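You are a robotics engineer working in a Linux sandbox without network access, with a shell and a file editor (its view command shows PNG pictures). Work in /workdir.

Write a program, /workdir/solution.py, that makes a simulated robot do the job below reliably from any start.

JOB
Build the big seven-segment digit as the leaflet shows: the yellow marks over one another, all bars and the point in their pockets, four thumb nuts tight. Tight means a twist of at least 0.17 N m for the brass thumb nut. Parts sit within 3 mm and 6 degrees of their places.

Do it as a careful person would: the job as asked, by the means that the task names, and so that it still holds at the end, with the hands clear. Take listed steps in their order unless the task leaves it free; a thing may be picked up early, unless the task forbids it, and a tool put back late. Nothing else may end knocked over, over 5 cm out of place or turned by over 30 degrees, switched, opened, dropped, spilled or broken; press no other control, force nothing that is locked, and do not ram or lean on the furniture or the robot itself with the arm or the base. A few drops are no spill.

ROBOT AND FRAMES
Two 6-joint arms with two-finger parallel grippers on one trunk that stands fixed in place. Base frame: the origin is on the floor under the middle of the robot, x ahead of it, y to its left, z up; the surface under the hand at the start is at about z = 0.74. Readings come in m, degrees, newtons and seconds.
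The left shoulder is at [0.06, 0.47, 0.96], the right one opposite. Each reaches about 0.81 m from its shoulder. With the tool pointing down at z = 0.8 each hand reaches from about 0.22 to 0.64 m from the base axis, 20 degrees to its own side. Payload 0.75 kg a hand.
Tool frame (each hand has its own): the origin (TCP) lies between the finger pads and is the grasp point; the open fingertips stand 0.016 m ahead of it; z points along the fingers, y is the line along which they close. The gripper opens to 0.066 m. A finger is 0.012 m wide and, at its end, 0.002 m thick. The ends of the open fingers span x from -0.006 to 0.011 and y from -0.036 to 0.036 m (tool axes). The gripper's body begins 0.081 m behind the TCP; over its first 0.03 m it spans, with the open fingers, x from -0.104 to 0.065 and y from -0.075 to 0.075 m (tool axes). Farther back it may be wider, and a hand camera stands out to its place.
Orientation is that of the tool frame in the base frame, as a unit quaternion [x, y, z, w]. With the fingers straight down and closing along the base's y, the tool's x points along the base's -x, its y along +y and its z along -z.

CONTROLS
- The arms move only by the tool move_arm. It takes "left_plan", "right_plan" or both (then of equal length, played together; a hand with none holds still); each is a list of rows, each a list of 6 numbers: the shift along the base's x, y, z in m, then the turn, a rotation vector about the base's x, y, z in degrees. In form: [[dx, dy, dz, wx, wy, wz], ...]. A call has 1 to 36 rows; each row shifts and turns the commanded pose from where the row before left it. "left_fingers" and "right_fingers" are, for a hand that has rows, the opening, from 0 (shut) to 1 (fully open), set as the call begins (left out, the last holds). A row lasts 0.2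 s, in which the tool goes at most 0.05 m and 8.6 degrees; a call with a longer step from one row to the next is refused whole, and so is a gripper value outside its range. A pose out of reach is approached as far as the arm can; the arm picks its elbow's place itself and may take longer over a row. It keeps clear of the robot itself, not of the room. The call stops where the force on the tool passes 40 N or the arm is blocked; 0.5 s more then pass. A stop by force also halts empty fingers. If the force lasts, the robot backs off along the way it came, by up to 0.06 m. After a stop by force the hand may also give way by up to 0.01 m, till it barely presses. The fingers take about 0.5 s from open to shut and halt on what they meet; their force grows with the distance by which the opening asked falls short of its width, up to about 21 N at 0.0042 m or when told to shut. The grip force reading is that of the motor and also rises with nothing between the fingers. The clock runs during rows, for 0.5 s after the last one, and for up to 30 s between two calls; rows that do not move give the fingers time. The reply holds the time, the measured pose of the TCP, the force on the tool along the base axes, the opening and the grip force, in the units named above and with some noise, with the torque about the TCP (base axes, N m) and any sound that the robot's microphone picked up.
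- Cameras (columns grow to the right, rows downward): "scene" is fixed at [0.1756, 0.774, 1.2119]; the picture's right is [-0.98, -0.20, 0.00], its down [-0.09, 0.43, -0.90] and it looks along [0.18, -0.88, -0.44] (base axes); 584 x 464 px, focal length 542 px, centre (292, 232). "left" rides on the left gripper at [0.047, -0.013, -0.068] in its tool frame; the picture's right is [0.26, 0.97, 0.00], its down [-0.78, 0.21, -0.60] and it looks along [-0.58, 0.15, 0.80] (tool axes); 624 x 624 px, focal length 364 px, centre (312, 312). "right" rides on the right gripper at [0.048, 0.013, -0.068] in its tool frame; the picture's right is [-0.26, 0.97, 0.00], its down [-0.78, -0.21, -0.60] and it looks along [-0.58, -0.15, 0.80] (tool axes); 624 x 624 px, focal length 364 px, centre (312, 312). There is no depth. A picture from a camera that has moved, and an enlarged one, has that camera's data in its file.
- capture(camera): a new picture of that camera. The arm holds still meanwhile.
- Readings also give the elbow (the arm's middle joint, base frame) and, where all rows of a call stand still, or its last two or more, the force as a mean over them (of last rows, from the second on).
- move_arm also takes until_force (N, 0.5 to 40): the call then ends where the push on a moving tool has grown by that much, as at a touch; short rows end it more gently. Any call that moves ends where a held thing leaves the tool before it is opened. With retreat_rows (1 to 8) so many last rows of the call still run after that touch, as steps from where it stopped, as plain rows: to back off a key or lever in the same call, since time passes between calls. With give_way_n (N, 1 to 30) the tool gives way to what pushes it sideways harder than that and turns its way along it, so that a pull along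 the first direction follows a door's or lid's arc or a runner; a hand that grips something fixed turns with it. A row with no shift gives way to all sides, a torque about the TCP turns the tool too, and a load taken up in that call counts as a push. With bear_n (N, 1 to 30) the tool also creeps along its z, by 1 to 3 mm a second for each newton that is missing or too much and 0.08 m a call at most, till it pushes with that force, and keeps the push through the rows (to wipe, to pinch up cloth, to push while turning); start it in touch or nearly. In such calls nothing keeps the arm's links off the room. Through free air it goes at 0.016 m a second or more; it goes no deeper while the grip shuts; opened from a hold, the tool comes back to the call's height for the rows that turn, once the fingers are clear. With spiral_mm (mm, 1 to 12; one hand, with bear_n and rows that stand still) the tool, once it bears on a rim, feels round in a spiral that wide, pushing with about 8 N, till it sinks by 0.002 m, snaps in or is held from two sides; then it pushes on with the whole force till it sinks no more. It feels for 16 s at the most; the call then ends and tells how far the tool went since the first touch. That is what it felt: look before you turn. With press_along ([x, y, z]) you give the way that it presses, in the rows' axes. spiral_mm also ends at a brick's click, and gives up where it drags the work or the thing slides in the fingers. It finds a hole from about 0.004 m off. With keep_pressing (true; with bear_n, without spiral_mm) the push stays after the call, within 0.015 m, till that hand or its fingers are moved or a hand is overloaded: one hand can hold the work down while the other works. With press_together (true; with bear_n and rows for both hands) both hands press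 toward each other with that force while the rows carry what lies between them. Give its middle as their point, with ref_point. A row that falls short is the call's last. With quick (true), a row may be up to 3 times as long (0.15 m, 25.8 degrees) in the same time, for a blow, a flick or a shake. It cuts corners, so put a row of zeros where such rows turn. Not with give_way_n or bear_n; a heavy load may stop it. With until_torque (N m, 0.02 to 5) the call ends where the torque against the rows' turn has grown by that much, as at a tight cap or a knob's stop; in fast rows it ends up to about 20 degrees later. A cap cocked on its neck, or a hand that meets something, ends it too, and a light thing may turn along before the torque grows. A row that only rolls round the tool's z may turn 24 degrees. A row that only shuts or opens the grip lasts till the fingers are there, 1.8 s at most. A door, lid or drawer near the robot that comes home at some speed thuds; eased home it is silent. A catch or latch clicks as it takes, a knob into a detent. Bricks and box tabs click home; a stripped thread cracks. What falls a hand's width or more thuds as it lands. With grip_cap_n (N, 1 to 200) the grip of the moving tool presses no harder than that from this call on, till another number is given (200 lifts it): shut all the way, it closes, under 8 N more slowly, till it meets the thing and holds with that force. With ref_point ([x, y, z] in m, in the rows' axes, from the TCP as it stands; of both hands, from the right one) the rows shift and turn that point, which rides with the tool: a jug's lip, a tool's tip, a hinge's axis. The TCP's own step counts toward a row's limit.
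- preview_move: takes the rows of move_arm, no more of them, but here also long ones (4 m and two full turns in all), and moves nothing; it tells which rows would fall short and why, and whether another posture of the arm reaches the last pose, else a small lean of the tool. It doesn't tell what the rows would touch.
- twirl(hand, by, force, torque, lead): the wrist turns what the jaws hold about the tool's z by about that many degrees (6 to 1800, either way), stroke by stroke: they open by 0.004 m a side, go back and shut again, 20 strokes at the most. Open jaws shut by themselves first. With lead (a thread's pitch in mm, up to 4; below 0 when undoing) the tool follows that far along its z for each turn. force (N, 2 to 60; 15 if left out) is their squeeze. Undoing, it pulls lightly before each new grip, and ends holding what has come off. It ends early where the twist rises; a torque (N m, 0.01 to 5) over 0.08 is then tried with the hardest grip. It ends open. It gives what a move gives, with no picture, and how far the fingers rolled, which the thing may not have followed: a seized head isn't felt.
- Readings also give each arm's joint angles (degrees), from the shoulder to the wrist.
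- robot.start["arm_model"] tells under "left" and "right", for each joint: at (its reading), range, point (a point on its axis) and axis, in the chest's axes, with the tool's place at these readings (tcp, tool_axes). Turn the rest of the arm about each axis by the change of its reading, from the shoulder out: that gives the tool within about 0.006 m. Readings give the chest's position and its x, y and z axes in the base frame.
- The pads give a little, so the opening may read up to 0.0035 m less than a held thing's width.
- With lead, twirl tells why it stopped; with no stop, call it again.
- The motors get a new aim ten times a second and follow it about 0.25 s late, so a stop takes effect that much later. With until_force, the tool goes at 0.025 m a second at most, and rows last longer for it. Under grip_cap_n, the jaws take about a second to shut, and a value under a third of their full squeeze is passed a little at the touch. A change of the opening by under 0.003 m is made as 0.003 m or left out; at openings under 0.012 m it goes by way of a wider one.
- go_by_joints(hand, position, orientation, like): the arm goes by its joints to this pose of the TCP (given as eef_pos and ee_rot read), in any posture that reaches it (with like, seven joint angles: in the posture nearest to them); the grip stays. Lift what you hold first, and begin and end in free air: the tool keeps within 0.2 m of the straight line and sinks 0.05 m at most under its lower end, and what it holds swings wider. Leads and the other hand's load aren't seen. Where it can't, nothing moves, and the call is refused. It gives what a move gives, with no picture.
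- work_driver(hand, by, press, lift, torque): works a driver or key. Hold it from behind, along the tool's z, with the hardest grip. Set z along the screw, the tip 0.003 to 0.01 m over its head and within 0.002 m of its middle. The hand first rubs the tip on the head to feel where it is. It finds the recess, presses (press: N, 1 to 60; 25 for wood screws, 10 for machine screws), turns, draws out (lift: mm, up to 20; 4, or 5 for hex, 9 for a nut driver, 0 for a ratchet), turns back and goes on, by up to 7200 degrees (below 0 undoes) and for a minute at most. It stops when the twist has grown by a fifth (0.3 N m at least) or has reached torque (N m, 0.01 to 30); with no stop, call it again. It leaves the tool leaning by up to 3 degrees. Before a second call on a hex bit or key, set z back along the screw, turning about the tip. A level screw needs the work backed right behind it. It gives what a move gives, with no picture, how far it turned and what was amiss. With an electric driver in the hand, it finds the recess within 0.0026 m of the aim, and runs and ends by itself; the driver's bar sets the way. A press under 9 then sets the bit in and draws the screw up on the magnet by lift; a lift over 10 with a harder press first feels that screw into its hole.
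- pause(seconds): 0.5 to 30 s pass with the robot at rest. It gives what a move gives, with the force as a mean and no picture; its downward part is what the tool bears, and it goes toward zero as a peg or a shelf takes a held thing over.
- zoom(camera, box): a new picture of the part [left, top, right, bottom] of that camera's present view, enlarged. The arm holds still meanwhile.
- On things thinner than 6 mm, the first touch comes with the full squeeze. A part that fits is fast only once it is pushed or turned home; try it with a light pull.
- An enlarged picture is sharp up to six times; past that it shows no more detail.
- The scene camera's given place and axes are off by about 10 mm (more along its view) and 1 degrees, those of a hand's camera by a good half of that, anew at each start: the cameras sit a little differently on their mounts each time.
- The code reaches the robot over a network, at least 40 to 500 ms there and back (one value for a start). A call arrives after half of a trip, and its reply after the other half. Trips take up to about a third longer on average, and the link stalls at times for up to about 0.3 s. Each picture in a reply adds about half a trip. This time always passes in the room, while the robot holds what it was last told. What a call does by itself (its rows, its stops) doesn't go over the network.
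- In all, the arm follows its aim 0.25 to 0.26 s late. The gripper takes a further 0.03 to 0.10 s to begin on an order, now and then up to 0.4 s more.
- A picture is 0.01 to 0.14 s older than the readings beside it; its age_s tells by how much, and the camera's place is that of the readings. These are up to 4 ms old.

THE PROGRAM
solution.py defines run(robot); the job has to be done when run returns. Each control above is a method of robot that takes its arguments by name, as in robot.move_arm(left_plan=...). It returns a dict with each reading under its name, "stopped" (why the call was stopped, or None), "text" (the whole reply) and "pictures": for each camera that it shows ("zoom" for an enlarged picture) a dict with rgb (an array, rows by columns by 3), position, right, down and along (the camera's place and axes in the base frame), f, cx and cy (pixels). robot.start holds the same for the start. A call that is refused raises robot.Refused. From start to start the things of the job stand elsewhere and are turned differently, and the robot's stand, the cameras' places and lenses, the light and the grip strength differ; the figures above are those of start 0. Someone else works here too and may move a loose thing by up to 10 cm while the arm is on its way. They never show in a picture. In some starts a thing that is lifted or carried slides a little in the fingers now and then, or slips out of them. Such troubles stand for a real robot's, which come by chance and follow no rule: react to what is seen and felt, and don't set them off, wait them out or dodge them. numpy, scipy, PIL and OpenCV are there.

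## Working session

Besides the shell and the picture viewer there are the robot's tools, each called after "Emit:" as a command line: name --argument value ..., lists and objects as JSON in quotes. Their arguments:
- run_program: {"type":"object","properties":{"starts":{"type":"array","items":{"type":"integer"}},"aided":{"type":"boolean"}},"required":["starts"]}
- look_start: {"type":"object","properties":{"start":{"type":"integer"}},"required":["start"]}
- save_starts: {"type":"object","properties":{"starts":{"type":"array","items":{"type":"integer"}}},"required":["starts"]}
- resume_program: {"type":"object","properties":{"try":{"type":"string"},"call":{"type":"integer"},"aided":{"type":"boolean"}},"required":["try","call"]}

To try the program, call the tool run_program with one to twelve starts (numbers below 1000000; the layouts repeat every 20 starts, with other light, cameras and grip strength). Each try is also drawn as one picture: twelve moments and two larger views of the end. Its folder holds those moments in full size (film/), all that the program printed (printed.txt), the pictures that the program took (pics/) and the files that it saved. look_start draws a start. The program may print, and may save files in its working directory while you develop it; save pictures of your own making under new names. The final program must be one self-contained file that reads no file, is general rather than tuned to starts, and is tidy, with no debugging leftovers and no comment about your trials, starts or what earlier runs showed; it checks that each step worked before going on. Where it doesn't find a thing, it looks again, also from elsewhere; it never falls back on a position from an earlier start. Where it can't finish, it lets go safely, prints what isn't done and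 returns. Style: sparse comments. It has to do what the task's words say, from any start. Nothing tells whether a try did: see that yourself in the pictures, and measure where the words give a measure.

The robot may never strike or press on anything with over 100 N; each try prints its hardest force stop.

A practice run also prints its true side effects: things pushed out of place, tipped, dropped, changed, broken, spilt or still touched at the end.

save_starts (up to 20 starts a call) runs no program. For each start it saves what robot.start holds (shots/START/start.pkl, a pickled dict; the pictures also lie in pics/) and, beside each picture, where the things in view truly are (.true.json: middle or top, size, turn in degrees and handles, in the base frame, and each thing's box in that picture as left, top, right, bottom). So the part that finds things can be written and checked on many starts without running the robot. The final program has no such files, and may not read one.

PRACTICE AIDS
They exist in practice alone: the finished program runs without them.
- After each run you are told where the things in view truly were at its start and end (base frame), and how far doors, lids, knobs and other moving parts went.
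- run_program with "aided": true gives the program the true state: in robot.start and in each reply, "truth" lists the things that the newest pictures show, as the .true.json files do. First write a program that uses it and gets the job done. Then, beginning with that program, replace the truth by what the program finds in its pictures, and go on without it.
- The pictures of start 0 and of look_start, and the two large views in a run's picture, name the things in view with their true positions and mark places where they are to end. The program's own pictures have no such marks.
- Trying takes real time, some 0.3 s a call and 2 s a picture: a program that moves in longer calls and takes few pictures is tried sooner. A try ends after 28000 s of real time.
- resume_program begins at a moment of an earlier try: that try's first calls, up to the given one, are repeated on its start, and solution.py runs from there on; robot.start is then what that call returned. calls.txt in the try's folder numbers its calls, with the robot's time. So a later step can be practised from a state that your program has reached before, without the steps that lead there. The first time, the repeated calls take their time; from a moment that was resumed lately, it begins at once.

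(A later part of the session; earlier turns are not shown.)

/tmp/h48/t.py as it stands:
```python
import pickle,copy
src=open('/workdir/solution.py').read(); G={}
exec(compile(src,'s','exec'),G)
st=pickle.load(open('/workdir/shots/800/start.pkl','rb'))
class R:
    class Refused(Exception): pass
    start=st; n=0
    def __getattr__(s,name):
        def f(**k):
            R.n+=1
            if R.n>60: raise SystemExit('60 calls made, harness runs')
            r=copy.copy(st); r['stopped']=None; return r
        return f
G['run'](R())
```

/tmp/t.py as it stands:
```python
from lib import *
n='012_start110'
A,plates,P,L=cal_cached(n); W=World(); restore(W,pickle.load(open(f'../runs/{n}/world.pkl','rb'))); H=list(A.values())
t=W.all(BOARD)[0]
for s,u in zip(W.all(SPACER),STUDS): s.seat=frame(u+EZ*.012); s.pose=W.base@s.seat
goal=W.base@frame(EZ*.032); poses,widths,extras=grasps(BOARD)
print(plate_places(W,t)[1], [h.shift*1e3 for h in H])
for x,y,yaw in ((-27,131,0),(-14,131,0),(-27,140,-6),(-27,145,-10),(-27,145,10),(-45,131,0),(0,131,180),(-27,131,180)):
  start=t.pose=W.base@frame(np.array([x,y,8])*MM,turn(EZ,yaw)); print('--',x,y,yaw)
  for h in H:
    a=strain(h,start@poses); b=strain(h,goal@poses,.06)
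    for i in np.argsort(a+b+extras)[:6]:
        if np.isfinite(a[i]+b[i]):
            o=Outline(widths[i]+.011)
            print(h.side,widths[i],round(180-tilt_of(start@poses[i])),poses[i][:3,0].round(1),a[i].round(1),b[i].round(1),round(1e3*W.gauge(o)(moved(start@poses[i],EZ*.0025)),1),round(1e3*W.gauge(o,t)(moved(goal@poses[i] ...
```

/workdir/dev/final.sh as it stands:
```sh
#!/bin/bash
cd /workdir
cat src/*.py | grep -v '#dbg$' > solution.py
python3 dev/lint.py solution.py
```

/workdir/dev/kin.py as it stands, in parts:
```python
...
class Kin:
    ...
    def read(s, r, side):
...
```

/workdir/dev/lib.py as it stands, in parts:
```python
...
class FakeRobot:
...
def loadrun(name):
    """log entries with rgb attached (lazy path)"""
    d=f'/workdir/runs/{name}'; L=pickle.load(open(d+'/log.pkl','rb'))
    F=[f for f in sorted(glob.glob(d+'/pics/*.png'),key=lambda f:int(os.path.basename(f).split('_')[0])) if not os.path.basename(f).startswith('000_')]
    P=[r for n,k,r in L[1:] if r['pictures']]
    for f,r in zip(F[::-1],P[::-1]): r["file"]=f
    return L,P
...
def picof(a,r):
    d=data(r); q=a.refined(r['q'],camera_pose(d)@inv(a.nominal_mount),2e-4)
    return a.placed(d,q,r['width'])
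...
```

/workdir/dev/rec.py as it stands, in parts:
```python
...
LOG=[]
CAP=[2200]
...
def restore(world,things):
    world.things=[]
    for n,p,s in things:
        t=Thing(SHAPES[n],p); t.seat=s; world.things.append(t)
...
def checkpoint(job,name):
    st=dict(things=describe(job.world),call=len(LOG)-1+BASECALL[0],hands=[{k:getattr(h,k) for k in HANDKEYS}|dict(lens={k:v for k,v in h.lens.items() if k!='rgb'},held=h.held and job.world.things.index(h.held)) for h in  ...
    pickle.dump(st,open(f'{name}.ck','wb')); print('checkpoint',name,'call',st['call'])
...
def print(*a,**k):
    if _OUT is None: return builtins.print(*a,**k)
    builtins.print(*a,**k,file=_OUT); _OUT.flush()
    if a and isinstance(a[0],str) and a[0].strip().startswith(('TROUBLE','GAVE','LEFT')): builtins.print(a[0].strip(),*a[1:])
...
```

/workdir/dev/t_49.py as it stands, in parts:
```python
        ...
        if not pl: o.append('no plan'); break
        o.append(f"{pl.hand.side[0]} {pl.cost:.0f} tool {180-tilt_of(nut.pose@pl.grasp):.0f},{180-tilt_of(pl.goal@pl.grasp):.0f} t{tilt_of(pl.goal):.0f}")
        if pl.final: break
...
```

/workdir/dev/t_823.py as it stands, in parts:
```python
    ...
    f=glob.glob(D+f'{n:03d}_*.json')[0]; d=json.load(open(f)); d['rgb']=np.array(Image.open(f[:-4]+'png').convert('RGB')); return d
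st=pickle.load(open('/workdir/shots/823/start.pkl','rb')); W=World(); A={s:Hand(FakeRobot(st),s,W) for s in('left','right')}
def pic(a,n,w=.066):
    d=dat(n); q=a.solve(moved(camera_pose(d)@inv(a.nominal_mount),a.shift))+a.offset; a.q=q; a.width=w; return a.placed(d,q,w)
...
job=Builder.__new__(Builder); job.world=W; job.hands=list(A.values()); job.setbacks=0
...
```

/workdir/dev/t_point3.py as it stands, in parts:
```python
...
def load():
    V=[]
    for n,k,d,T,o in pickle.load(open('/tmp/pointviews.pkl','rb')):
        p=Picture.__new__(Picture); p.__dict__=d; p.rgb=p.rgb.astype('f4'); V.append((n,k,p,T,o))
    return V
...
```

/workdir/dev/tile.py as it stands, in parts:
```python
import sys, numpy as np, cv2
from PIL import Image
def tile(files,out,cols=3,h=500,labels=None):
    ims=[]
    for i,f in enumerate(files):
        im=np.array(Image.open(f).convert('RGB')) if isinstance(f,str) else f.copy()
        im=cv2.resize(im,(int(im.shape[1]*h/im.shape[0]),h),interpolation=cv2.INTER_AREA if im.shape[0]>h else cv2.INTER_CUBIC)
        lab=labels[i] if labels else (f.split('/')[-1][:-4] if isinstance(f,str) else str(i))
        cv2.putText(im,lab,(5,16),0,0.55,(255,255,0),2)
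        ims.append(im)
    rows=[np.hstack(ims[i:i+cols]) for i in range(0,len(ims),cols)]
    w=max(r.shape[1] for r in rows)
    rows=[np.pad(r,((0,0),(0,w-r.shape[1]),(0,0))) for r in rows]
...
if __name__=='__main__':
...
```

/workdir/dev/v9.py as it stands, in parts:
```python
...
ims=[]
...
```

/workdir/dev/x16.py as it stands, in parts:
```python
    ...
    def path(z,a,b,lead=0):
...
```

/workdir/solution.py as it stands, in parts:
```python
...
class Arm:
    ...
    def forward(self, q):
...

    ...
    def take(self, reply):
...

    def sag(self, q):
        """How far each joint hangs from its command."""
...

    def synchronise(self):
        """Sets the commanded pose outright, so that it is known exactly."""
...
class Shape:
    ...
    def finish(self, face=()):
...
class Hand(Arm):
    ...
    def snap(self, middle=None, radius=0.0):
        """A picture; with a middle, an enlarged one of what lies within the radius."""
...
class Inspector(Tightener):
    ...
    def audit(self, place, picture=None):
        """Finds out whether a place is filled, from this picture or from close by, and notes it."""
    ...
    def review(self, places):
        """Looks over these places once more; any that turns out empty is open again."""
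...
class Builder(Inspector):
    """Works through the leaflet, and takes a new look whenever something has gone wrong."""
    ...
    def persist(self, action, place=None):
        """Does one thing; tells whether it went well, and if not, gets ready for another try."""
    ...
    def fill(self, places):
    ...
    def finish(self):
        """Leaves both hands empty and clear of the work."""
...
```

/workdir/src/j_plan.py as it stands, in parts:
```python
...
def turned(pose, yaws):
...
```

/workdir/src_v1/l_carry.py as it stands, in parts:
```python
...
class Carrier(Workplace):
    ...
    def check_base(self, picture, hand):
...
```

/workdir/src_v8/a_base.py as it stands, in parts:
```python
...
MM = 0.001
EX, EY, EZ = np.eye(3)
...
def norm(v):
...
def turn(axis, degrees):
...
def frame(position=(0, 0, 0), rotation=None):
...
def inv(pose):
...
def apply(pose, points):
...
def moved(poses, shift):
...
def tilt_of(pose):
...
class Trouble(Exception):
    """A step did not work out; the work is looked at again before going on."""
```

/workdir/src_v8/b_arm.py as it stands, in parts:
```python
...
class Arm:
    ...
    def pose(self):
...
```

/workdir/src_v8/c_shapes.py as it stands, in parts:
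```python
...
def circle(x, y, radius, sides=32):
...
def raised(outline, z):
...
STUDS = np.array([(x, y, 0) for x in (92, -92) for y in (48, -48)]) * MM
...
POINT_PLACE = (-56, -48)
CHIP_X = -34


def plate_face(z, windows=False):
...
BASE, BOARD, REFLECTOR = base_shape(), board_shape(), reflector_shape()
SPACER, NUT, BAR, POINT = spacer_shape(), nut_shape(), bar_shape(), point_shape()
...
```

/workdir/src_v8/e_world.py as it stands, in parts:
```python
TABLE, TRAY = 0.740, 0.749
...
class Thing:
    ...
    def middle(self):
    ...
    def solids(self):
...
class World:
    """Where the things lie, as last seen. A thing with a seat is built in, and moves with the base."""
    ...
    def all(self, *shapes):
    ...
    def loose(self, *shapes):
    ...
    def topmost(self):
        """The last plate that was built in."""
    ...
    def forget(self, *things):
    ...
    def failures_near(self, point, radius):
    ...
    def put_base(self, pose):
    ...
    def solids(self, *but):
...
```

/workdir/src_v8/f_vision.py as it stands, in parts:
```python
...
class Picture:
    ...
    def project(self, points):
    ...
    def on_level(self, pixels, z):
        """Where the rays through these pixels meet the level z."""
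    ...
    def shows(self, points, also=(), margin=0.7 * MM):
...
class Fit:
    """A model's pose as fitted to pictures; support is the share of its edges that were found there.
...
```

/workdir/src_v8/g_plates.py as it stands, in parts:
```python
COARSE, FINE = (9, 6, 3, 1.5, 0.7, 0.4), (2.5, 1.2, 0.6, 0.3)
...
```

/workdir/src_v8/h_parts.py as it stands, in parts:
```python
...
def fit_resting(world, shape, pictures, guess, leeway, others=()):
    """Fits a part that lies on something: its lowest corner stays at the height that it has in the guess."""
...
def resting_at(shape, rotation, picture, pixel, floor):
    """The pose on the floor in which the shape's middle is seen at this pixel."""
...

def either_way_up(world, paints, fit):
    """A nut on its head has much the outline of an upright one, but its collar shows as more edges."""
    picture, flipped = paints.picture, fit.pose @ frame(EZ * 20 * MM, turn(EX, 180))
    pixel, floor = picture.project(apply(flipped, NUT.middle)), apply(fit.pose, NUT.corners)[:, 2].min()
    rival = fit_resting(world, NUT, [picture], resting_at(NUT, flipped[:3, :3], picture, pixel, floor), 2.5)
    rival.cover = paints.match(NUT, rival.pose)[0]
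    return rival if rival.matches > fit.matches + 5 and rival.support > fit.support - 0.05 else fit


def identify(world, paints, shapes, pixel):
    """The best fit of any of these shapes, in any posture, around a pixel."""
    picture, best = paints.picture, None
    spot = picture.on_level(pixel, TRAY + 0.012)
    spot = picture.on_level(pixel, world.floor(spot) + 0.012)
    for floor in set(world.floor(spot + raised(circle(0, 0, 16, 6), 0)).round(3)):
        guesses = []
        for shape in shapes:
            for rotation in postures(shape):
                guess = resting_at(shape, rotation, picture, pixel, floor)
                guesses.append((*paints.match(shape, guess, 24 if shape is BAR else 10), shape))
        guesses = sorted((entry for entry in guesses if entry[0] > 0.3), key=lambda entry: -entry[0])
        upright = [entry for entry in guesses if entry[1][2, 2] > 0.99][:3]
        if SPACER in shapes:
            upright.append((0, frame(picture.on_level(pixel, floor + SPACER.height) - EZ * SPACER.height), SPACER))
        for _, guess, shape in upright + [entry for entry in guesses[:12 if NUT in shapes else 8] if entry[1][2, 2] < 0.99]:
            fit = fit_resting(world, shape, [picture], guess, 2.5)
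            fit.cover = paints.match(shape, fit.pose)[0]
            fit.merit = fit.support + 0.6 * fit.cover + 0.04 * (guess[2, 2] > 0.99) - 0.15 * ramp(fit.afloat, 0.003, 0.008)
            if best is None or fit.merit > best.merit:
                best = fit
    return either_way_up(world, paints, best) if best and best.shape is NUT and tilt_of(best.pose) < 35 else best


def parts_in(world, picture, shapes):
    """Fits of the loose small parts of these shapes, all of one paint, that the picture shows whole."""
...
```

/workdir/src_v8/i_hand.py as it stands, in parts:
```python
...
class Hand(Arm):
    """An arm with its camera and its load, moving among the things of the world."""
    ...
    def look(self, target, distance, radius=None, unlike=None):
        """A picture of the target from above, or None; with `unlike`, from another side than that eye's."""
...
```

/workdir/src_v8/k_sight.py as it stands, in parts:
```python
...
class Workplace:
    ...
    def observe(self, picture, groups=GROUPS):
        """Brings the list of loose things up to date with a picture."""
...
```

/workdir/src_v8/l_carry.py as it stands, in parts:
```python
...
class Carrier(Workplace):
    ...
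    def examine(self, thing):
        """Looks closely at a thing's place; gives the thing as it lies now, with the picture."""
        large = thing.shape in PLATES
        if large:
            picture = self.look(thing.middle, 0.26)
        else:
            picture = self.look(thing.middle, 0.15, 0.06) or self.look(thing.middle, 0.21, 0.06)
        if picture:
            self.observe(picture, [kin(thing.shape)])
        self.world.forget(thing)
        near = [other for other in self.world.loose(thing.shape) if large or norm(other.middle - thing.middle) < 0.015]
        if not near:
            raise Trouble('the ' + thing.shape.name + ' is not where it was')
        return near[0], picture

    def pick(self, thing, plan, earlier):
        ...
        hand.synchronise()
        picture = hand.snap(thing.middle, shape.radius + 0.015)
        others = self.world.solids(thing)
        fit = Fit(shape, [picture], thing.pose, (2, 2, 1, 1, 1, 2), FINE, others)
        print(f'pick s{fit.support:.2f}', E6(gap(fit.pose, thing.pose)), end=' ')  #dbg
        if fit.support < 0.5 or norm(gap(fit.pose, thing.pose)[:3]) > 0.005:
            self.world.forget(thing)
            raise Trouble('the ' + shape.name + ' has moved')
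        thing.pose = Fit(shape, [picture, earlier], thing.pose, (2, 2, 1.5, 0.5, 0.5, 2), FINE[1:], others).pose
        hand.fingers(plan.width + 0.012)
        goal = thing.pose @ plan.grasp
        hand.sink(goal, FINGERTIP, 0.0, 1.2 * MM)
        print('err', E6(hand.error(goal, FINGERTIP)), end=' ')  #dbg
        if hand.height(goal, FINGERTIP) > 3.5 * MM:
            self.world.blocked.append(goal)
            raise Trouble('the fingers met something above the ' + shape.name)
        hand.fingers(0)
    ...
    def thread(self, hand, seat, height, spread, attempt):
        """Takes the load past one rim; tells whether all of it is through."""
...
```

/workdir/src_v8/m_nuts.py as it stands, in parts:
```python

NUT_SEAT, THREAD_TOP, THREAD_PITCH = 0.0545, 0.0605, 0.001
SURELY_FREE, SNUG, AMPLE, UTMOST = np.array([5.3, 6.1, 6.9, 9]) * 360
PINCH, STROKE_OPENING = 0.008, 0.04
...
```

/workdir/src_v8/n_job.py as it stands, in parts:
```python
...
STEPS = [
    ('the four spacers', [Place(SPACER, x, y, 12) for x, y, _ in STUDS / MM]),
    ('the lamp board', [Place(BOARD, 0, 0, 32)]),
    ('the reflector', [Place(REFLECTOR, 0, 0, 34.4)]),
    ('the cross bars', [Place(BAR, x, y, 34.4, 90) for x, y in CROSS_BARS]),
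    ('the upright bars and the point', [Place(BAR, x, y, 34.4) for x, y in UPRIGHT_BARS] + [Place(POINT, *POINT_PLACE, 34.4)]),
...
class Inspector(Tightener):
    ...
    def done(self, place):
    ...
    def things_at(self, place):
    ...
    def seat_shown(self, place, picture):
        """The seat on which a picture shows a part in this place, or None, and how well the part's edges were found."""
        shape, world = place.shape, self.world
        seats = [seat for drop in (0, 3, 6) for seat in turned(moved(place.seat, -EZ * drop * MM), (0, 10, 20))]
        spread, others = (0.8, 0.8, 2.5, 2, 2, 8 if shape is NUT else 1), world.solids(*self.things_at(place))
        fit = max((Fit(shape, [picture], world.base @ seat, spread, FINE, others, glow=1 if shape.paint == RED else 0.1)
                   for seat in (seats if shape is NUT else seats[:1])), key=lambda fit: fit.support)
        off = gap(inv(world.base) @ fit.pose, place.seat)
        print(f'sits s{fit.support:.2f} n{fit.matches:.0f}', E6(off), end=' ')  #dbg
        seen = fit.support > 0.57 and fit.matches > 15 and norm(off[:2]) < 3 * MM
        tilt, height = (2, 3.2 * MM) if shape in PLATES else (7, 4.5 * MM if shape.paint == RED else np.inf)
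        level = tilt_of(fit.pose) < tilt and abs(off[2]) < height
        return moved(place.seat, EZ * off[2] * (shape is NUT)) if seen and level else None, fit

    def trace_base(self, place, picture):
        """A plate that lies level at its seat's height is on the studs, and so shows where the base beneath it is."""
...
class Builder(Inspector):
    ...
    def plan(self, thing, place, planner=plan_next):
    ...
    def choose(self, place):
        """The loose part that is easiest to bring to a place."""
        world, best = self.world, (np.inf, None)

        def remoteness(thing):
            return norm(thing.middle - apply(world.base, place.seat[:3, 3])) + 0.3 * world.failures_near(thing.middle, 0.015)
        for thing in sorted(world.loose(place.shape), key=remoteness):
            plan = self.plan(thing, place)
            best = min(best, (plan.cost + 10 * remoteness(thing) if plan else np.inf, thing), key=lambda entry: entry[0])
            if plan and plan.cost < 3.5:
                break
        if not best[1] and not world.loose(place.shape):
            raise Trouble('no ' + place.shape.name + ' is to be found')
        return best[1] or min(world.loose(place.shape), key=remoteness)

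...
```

```bash
cd /workdir; python3 - <<'E'
def sub(f,old,new):
    s=open(f).read(); assert s.count(old)==1,(f,old,s.count(old)); open(f,'w').write(s.replace(old,new))
h='src/h_parts.py'; s=open(h).read()
a=s.index('def either_way_up'); b=s.index('def identify')
sub(h,s[a:b],'''def flipped(pose):
    """A nut's pose with its head in the same place and its collar on the other side."""
    return pose @ frame(EZ * 20 * MM, turn(EX, 180))


def overturned(world, pictures, pose):
    """A better fit for a nut that was taken to be upright, or None: on its head it has that outline, but more edges."""
    if tilt_of(pose) > 35:
        return None
    pixel, floor = pictures[0].project(apply(flipped(pose), NUT.middle)), apply(pose, NUT.corners)[:, 2].min()
    guesses = pose, resting_at(NUT, flipped(pose)[:3, :3], pictures[0], pixel, floor)
    fit, rival = (fit_resting(world, NUT, pictures, guess, 2.5) for guess in guesses)
    return rival if rival.matches > fit.matches else None


def floors_at(world, picture, pixel):
    """The heights of what a small part at this pixel may lie on."""
    above_studs = apply(world.base, STUDS + EZ * (NUT_SEAT + 0.01))
    aside = np.linalg.norm(above_studs - picture.on_level(pixel, above_studs[0, 2]), axis=1).min()
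    if world.topmost.shape is REFLECTOR and aside < 0.01:
        return [TRAY + NUT_SEAT]
    spot = picture.on_level(pixel, TRAY + 0.012)
    spot = picture.on_level(pixel, world.floor(spot) + 0.012)
    return set(world.floor(spot + raised(circle(0, 0, 16, 6), 0)).round(3))


''')
sub(h,'''    spot = picture.on_level(pixel, TRAY + 0.012)
    spot = picture.on_level(pixel, world.floor(spot) + 0.012)
    for floor in set(world.floor(spot + raised(circle(0, 0, 16, 6), 0)).round(3)):
''','''    for floor in floors_at(world, picture, pixel, NUT in shapes):
''')
sub(h,'def floors_at(world, picture, pixel):','def floors_at(world, picture, pixel, is_nut):')
sub(h,'if world.topmost.shape is REFLECTOR and aside < 0.01:','if is_nut and aside < 0.01 and world.topmost.shape is REFLECTOR:')
sub(h,'''    return either_way_up(world, paints, best) if best and best.shape is NUT and tilt_of(best.pose) < 35 else best
''','''    rival = best and best.shape is NUT and overturned(world, [picture], best.pose)
    if rival:
        best, rival.cover = rival, best.cover
    return best
''')
sub('src/m_nuts.py','NUT_SEAT, THREAD_TOP, THREAD_PITCH = 0.0545, 0.0605, 0.001\n','')
sub('src/c_shapes.py','CHIP_X = -34\n','CHIP_X = -34\nNUT_SEAT, THREAD_TOP, THREAD_PITCH = 0.0545, 0.0605, 0.001\n')
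l='src/l_carry.py'
sub(l,'''            picture = self.look(thing.middle, 0.15, 0.06) or self.look(thing.middle, 0.21, 0.06)
''','''            aslant = thing.shape is NUT and self.world.failures_near(thing.middle, 0.015) % 2
            picture = (self.look(thing.middle, 0.15, 0.06, unlike=thing.middle + EZ if aslant else None)
                       or self.look(thing.middle, 0.21, 0.06))
''')
sub(l,'''        thing.pose = Fit(shape, [picture, earlier], thing.pose''','''        if shape is NUT and overturned(self.world, [earlier, picture], thing.pose):
            raise Trouble('the nut lies on its head')
        thing.pose = Fit(shape, [picture, earlier], thing.pose''')
n='src/n_job.py'
sub(n,'''        level = tilt_of(fit.pose) < tilt and abs(off[2]) < height
''','''        level = tilt_of(fit.pose) < tilt and abs(off[2]) < height
        if shape is NUT and off[2] < -7 * MM and not self.done(place):  # On its head, a nut drops past the thread.
            level = level and Fit(NUT, [picture], flipped(fit.pose), spread, FINE, others).matches < fit.matches + 3
''')
sub(n,'''        """The loose part that is easiest to bring to a place."""
        world, best = self.world, (np.inf, None)
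''','''        """The loose part that is in the way at a place, or else the one that is easiest to bring there."""
        world, best = self.world, (np.inf, None)
        for thing in self.things_at(place):
            if thing.seat is None:
                return thing
''')
E
cd dev; cat > t_823c.py <<'E'
from t_823 import *
import lib
def show(F): return [(round(tilt_of(f.pose)),(apply(inv(W.base),apply(f.pose,NUT.middle))*1e3).round(1).tolist(),round(float(f.support),2),round(float(f.matches))) for f in F]
for n in(1315,1318,1347,1349,1352): print(n,show(parts_in(W,pic(A['left'],n),(NUT,))))
rng=np.random.default_rng(0); o=[]
for k in range(20):
    p=pic(A['left'],1349); p.pose=moved(p.pose,rng.normal(size=3)*(.7,.7,1.5)*MM); o+=[round(tilt_of(f.pose)) for f in parts_in(W,p,(NUT,))]
print('perturbed',o)
p,h=pic(A['left'],1349),pic(A['left'],1352); _o=lib.overturned; lib.overturned=lambda *a:None
f=parts_in(W,p,(NUT,))[0]; lib.overturned=_o
up=f.pose if tilt_of(f.pose)<30 else resting_at(NUT,flipped(f.pose)[:3,:3],p,p.project(apply(flipped(f.pose),NUT.middle)),TRAY)
r=overturned(W,[p,h],up); print('two views: upright',round(fit_resting(W,NUT,[p,h],up,2.5).matches),'rival',r and round(r.matches))
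place=STEPS[5][1][3]
for side,n,w in [('left',1380,.035)]+[('right',n,.04) for n in(1387,1676,1682,1684,1709,1711,1735,1737,1762,1764,1791,1793,1818,1820,2004,2006)]:
    p=pic(A[side],n,w); job.check_base(p); print('\n',n,end=' '); seat,fit=job.seat_shown(place,p)
    rv=Fit(NUT,[p],flipped(fit.pose),(.8,.8,2.5,2,2,8),FINE,W.solids())
    print('rival',round(rv.matches),'SEATED' if seat is not None else 'open',show(parts_in(W,p,(NUT,))),end=' ')
pickle.dump(W.base,open('/tmp/823b.pkl','wb'))
E
OMP_NUM_THREADS=1 python3 t_823c.py | sed 's/base s[0-9.]* n[0-9]* \[[^]]*\]//'
```

```text
 
1315 [(42, [58.6, 390.8, 0.7], 0.88, 100)]
1318 [(42, [59.2, 390.4, 1.2], 0.93, 103)]
1347 [(0, [7.8, 315.9, 6.3], 0.82, 74)]
1349 [(180, [6.9, 315.4, 7.5], 0.83, 90)]
1352 [(180, [6.6, 315.8, 7.2], 0.75, 93)]
perturbed [180, 180, 180, 180, 180, 180, 180, 180, 180, 180, 180, 180, 180, 180, 180, 180, 180, 180, 180, 180]
two views: upright 138 rival 178
 
 1380 sits s0.72 n65 [-0.4 0.9 -9.9 0.6 -0.3 -6.5] rival 92 open [(180, [-92.3, -47.4, 62.8], 0.79, 96)]  
 1387 sits s0.81 n70 [-0.4 0.6 -10.2 -0.1 -0.1 22.9] rival 98 open [(180, [-91.9, -47.1, 61.4], 0.78, 96)]  
 1676 sits s0.84 n74 [-0.4 0.5 -10.3 -0.1 -0.1 14.2] rival 100 open [(180, [-91.9, -47.2, 61.5], 0.81, 98)]  
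 1682 sits s0.83 n77 [0.5 -0.1 -8.0 -0.3 2.0 4.3] rival 92 open [(180, [-92.0, -48.2, 61.9], 0.8, 97)]  
 1684 sits s0.86 n64 [0.1 -0.6 -8.5 0.6 0.6 13.8] rival 94 open [(180, [-91.9, -48.5, 62.1], 0.82, 89)]  
 1709 sits s0.84 n77 [0.6 -0.1 -8.0 -0.1 2.1 6.2] rival 95 open [(180, [-91.8, -48.3, 62.1], 0.77, 94)]  
 1711 sits s0.89 n67 [0.2 -0.9 -8.2 -0.3 0.7 6.9] rival 96 open [(180, [-91.8, -48.6, 62.2], 0.83, 89)]  
 1735 sits s0.84 n78 [0.9 -0.2 -8.0 -0.8 1.7 2.8] rival 94 open [(180, [-91.5, -48.1, 62.3], 0.8, 97)]  
 1737 sits s0.91 n67 [0.4 -0.6 -8.3 0.4 0.5 13.5] rival 93 open [(180, [-91.6, -48.4, 62.2], 0.84, 91)]  
 1762 sits s0.82 n74 [0.3 0.2 -7.5 0.4 2.3 7.9] rival 96 open [(180, [-92.2, -48.1, 62.2], 0.8, 98)]  
 1764 sits s0.92 n65 [-0.1 -0.4 -8.3 0.4 0.5 13.5] rival 94 open [(180, [-92.1, -48.3, 62.3], 0.82, 88)]  
 1791 sits s0.84 n89 [1.2 0.4 -6.8 -0.6 1.8 0.9] rival 99 SEATED [(180, [-91.6, -47.9, 62.4], 0.8, 98)]  
 1793 sits s0.97 n60 [-0.4 0.8 -9.8 4.0 1.7 27.0] rival 94 open [(180, [-91.8, -48.0, 62.0], 0.85, 91)]  
 1818 sits s0.83 n77 [0.8 0.8 -7.3 -0.8 1.8 -0.7] rival 97 open [(180, [-91.8, -47.4, 62.3], 0.79, 97)]  
 1820 sits s0.96 n66 [-0.1 0.4 -8.6 0.8 1.7 30.5] rival 92 open [(180, [-91.8, -47.6, 62.6], 0.83, 90)]  
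 2004 sits s0.82 n83 [1.7 0.1 -7.2 -1.0 1.8 -4.2] rival 100 open [(180, [-91.1, -48.0, 62.2], 0.82, 101)]  
 2006 sits s0.90 n67 [0.6 0.3 -9.4 1.8 0.9 5.3] rival 87 open [(180, [-91.0, -48.2, 62.3], 0.85, 91)] 
```

```bash
cd /workdir/dev; cat > t_flip3.py <<'E'
exec(open('/workdir/dev/lib.py').read())
part=int(sys.argv[1]); pair=[]; single=[]; seated=[]; t0=time.time()
def margin(W,pics,pose):
    px,floor=pics[0].project(apply(flipped(pose),NUT.middle)),apply(pose,NUT.corners)[:,2].min()
    a,b=(fit_resting(W,NUT,pics,g,2.5) for g in(pose,resting_at(NUT,flipped(pose)[:3,:3],pics[0],px,floor)))
    return round(float(b.matches-a.matches)),round(float(a.support),2)
for d in sorted(glob.glob('/workdir/runs/03[379]_*')+glob.glob('/workdir/runs/040_*'))[part::2]:
    name=os.path.basename(d)
    if not os.path.exists(d+'/step5.ck') or time.time()-t0>480: continue
    L,P=loadrun(name); ck=pickle.load(open(d+'/step5.ck','rb')); W=World(); A={s:Hand(FakeRobot(L[0][2]),s,W) for s in('left','right')}
    for h,c in zip(A.values(),ck['hands']): h.offset,h.mount,h.shift,h.gains=c['offset'],c['mount'],c['shift'],c.get('gains',np.ones(3))
    P=[r for r in P if 'things' in r and 'file' in r and sum(n=='bar' and s is not None for n,_,s in r['things'])==7]
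    for r0,r in zip(P,P[1:]):
        if 'zoom' in r0['pictures'] and 'zoom' in r['pictures'] and not r.get('held'):
            restore(W,r['things'])
            if not W.loose(NUT): continue
            p0,p=picof(A[r0['side']],r0),picof(A[r['side']],r)
            t=min(W.loose(NUT),key=lambda t:norm(p.project(t.middle)-p.size/2))
            if norm(p.project(t.middle)-p.size/2)<.2*p.size[0] and tilt_of(t.pose)<35 and norm(p0.project(t.middle)-p0.size/2)<.3*p0.size[0]:
                k=(name,os.path.basename(r['file'])[:4]); pair.append((*margin(W,[p0,p],t.pose),*k)); single.append((*margin(W,[p0],t.pose),*k))
    for r in [r for r in P if not r.get('held') and 'zoom' not in r['pictures']][::-1][:5]+[r for r in P if not r.get('held') and 'zoom' not in r['pictures']][::9]:
        restore(W,r['things']); p=picof(A[r['side']],r)
        for t in W.all(NUT):
            if t.seat is None: continue
            sp=(.8,.8,2.5,2,2,8); oth=W.solids(t)
            if not p.shows(t.middle[None]+EZ*8*MM,oth).all(): continue
            f=max((Fit(NUT,[p],g,sp,FINE,oth,glow=.1) for g in turned(t.pose,(0,10,20))),key=lambda f:f.support)
            if f.support>.57 and f.matches>15:
                seated.append((round(float(Fit(NUT,[p],flipped(f.pose),sp,FINE,oth).matches-f.matches)),round(float((inv(W.base)@f.pose)[2,3]-THREAD_TOP)*1e3,1),round(float(f.matches)),name,os.path.basename(r['file'])[:4]))
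pickle.dump((pair,single,seated),open(f'/tmp/f3_{part}.pkl','wb'))
E
export OMP_NUM_THREADS=1; timeout 570 python3 t_flip3.py 0 & timeout 570 python3 t_flip3.py 1; wait
python3 - <<'E'
import pickle,numpy as np
R=[pickle.load(open(f'/tmp/f3_{i}.pkl','rb')) for i in(0,1)]
for j,n in enumerate(('two views','one view','seated')):
    x=sorted(R[0][j]+R[1][j],reverse=True); print(n,len(x),'median',np.median([a[0] for a in x])); [print('  ',a) for a in x[:8]]
print('lowest seated',sorted((a[1],a[0]) for a in x)[:10])
E
```

```text
two views 225 median -40.0
   (6, 0.58, '040_start715', '1055')
   (1, 0.14, '040_start626', '2085')
   (-1, 0.41, '040_start604', '903_')
   (-2, 0.18, '040_start626', '1781')
   (-2, 0.15, '040_start626', '2059')
   (-12, 0.62, '037_start506', '931_')
   (-12, 0.59, '037_start503', '1046')
   (-16, 0.96, '040_start719', '1020')
one view 225 median -25.0
   (2, 0.28, '040_start626', '1781')
   (0, 0.22, '040_start626', '2085')
   (0, 0.22, '040_start626', '2059')
   (-14, 1.0, '037_start507', '1004')
   (-18, 0.89, '039_start624', '1246')
   (-19, 0.93, '040_start607', '892_')
   (-20, 0.98, '040_start710', '1386')
   (-20, 0.97, '033_start310', '1239')
seated 956 median -21.0
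   (3, -6.7, 37, '040_start603', '825_')
   (1, -3.1, 76, '039_start612', '1422')
   (0, -5.5, 90, '033_start304', '1594')
   (-1, -5.1, 87, '033_start308', '1135')
   (-1, -5.5, 87, '037_start509', '1235')
   (-2, -3.9, 76, '033_start302', '1188')
   (-2, -3.9, 76, '033_start302', '1188')
   (-2, -7.7, 69, '040_start626', '2264')
lowest seated [(-7.7, -21), (-7.7, -2), (-7.4, -16), (-7.2, -17), (-7.1, -6), (-6.9, -29), (-6.9, -21), (-6.9, -15), (-6.8, -22), (-6.8, -22)]
```

```bash
cd /workdir; python3 - <<'E'
def sub(f,old,new):
    s=open(f).read(); assert s.count(old)==1,(f,old,s.count(old)); open(f,'w').write(s.replace(old,new))
sub('src/n_job.py','off[2] < -7 * MM and','off[2] < -5 * MM and')
sub('src/n_job.py','.matches < fit.matches + 3','.matches < fit.matches + 7')
sub('src/h_parts.py','return rival if rival.matches > fit.matches else None','return rival if rival.matches > fit.matches and rival.support > 0.62 else None')
E
cd dev; export OMP_NUM_THREADS=1; python3 t_823c.py | sed 's/base s[0-9.]* n[0-9]* \[[^]]*\]//' | cut -c1-90 | grep -c SEATED;  python3 t_823c.py | grep 'perturbed\|two views'
cat > t_823d.py <<'E'
from t_823 import *
import lib
L,P=loadrun('040_start715'); ck=pickle.load(open('/workdir/runs/040_start715/step5.ck','rb')); V=World(); B={s:Hand(FakeRobot(L[0][2]),s,V) for s in('left','right')}
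for h,c in zip(B.values(),ck['hands']): h.offset,h.mount,h.shift,h.gains=c['offset'],c['mount'],c['shift'],c['gains']
i=[k for k,r in enumerate(P) if '/1055_' in r.get('file','')][0]; restore(V,P[i]['things']); p0,p=(picof(B[r['side']],r) for r in P[i-1:i+1])
t=min(V.loose(NUT),key=lambda t:norm(p.project(t.middle)-p.size/2)); print('715 false alarm now:',overturned(V,[p0,p],t.pose),round(tilt_of(t.pose)))
W.put_base(pickle.load(open('/tmp/823b.pkl','rb')))
job.observe(pic(A['right'],2006,.04),[(NUT,)]); place=STEPS[5][1][3]; nut=job.choose(place); P0=nut.pose; print(len(W.loose(NUT)),tilt_of(P0))
for whim in range(0,4):
    nut.pose=P0; W.set_downs=0; job.setbacks=whim; o=[]
    for leg in range(5):
        pl=job.plan(nut,place)
        if not pl: o.append('no plan'); break
        o.append(f"{pl.hand.side[0]} {pl.cost:.0f} tool {180-tilt_of(nut.pose@pl.grasp):.0f},{180-tilt_of(pl.goal@pl.grasp):.0f} t{tilt_of(pl.goal):.0f}")
        if pl.final: break
        nut.pose=pl.goal; W.set_downs+=1
    print(whim,' | '.join(o),flush=True)
W.forget(nut)
for h in job.hands: h.calibrated=True
os.chdir('/workdir/dev'); checkpoint(job,'s823')
E
python3 t_823d.py; sed -n 1298,1322p ../runs/050_start823/calls.txt | tr '\n' ';'
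```

```text
0
perturbed [180, 180, 180, 180, 180, 180, 180, 180, 180, 180, 180, 180, 180, 180, 180, 180, 180, 180, 180, 180]
two views: upright 138 rival 178
base s0.93 n233 [-0.0 0.0 0.2 -0.0 -0.0 0.0] 
715 false alarm now: None 0
1 179.9300780154787
0 r 11 tool 45,45 t90 | r 4 tool 45,45 t0
1 r 11 tool 45,45 t90 | r 4 tool 45,45 t0
2 r 11 tool 45,45 t90 | r 5 tool 52,38 t0
3 r 11 tool 45,45 t90 | r 5 tool 45,45 t0
checkpoint s823 call 0
1298 2552.0 s move_arm;1299 2552.2 s capture;1300 2554.3 s move_arm;1301 2555.3 s move_arm;1302 2556.3 s move_arm;1303 2557.3 s move_arm;1304 2558.3 s move_arm;1305 2559.3 s move_arm;1306 2560.3 s move_arm;1307 2561.3 s move_arm;1308 2562.3 s move_arm;1309 2562.5 s capture;1310 2564.3 s move_arm;1311 2566.5 s move_arm;1312 2566.6 s capture;1313 2575.1 s move_arm;1314 2582.1 s move_arm;1315 2583.1 s move_arm;1316 2590.9 s move_arm;1317 2594.9 s move_arm;1318 2595.7 s go_by_joints;1319 2595.8 s capture;1320 2597.0 s move_arm;1321 2598.1 s move_arm;1322 2599.1 s move_arm;
```

```bash
cd /workdir/dev; export OMP_NUM_THREADS=1; python3 smoke.py 032_start210 1 0 | tail -1; python3 smoke.py 032_start210 2 0.01 | tail -1
cat > x51.py <<'E'
def main(robot):
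    old=robot.start
    robot.start=pickle.load(open('/workdir/shots/823/start.pkl','rb'))
    st=pickle.load(open('/workdir/dev/s823.ck','rb')); job=Builder(robot); restore(job.world,st['things'])
    for h,d in zip(job.hands,st['hands']):
        h.offset,h.mount,h.shift,h.gains,h.calibrated=d['offset'],d['mount'],d['shift'],d['gains'],True
        h.take(old); h.command=h.q-h.sag(h.q); h.aim=h.forward(h.command); h.held=None; h.shut=False
        h.synchronise()
    for t in job.world.all(NUT): t.tight=True; t.turned=2100
    CAP[0]=700; place=STEPS[5][1][3]
    def check():
        if not job.audit(place,job.hands[0].snap()):
            job.busy_at=apply(job.world.base,place.seat[:3,3]); raise Trouble('the nut does not sit in its place')
    try:
        job.persist(check,place)
        job.fill(STEPS[5][1])
        job.review([p for _,ps in STEPS[3:] for p in ps])
    except (Trouble,Capped) as e: print('GAVE UP',repr(e))
    job.finish()
    print('\nLEFT',[n for n,ps in STEPS if not all(job.done(p) for p in ps)],len(LOG),'calls')
E
cd ..; cat src/*.py | grep -v '#dbg$' > /tmp/v9.py; python3 dev/lint.py /tmp/v9.py; bash dev/mk.sh dev/x51.py; cd /tmp/h48; sed -i 's#shots/800#shots/823#' t.py; python3 t.py 2>&1 | tail -4
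grep -c "left_joint" /workdir/src/*.py >/dev/null
```

```text
LEFT [] 1318 9699
LEFT [] 1606 11178
undefined []
unused []
unused attrs []
lines 2200 long []
prints 3 dbg []
blank runs [] []
TROUBLE the left arm stopped (it fell short) c57 
TROUBLE the left arm stopped (it fell short) c61 
GAVE UP Trouble('the left arm stopped (it fell short)')
60 calls made, harness runs
```

Emit:
resume_program --try "050_start823" --call 1311 --aided false

```text
start 823: the program ran to its end; ended at 3002 s after 197 calls; force stops 0; side effects: none; picture: runs/052_start823/film.png
truly, at the start (base frame, m): green lamp board middle [0.485, 0.125, 0.765], turned -90.0 degrees; black reflector middle [0.485, -0.185, 0.759], turned -90.0 degrees; red decimal point middle [0.573, -0.393, 0.76], turned 62.0 degrees; red segment bar middle [0.395, -0.295, 0.76], turned -90.0 degrees; red segment bar middle [0.398, -0.383, 0.76], turned -54.0 degrees; red segment bar middle [0.447, -0.295, 0.76], turned -90.0 degrees; red segment bar middle [0.442, -0.384, 0.76], turned -87.0 degrees; red segment bar middle [0.499, -0.295, 0.76], turned -90.0 degrees; red segment bar middle [0.499, -0.37, 0.76], turned -90.0 degrees; red segment bar middle [0.567, -0.3, 0.76], turned -74.0 degrees; white spacer middle [0.491, 0.252, 0.759], turned -47.0 degrees; white spacer middle [0.447, 0.278, 0.759], turned 3.0 degrees; white spacer middle [0.403, 0.337, 0.759], turned -86.0 degrees; white spacer middle [0.572, 0.28, 0.759], turned -56.0 degrees; brass thumb nut middle [0.449, 0.342, 0.756], turned 27.0 degrees; brass thumb nut middle [0.549, 0.358, 0.751], turned 147.0 degrees
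truly, at the end (base frame, m): green lamp board middle [0.496, -0.03, 0.789], turned -89.0 degrees; black reflector middle [0.495, -0.03, 0.793], turned -89.0 degrees; red decimal point middle [0.44, -0.079, 0.794], turned -134.0 degrees; red segment bar middle [0.44, -0.031, 0.794], turned 91.0 degrees; red segment bar middle [0.468, -0.058, 0.794], turned -179.0 degrees; red segment bar middle [0.496, -0.03, 0.794], turned -89.0 degrees; red segment bar middle [0.467, -0.003, 0.794], turned -179.0 degrees; red segment bar middle [0.552, -0.029, 0.794], turned -89.0 degrees; red segment bar middle [0.524, -0.057, 0.794], turned 1.0 degrees; red segment bar middle [0.523, -0.001, 0.794], turned -179.0 degrees; white spacer middle [0.405, -0.079, 0.771], turned 126.0 degrees; white spacer middle [0.588, -0.077, 0.771], turned -97.0 degrees; brass thumb nut middle [0.403, 0.017, 0.811], turned 23.0 degrees; brass thumb nut middle [0.404, -0.079, 0.811], turned 88.0 degrees; brass thumb nut middle [0.587, 0.019, 0.811], turned 62.0 degrees; brass thumb nut middle [0.588, -0.077, 0.811], turned 145.0 degrees
TROUBLE the nut does not sit in its place c11 
LEFT [] 198 calls
```

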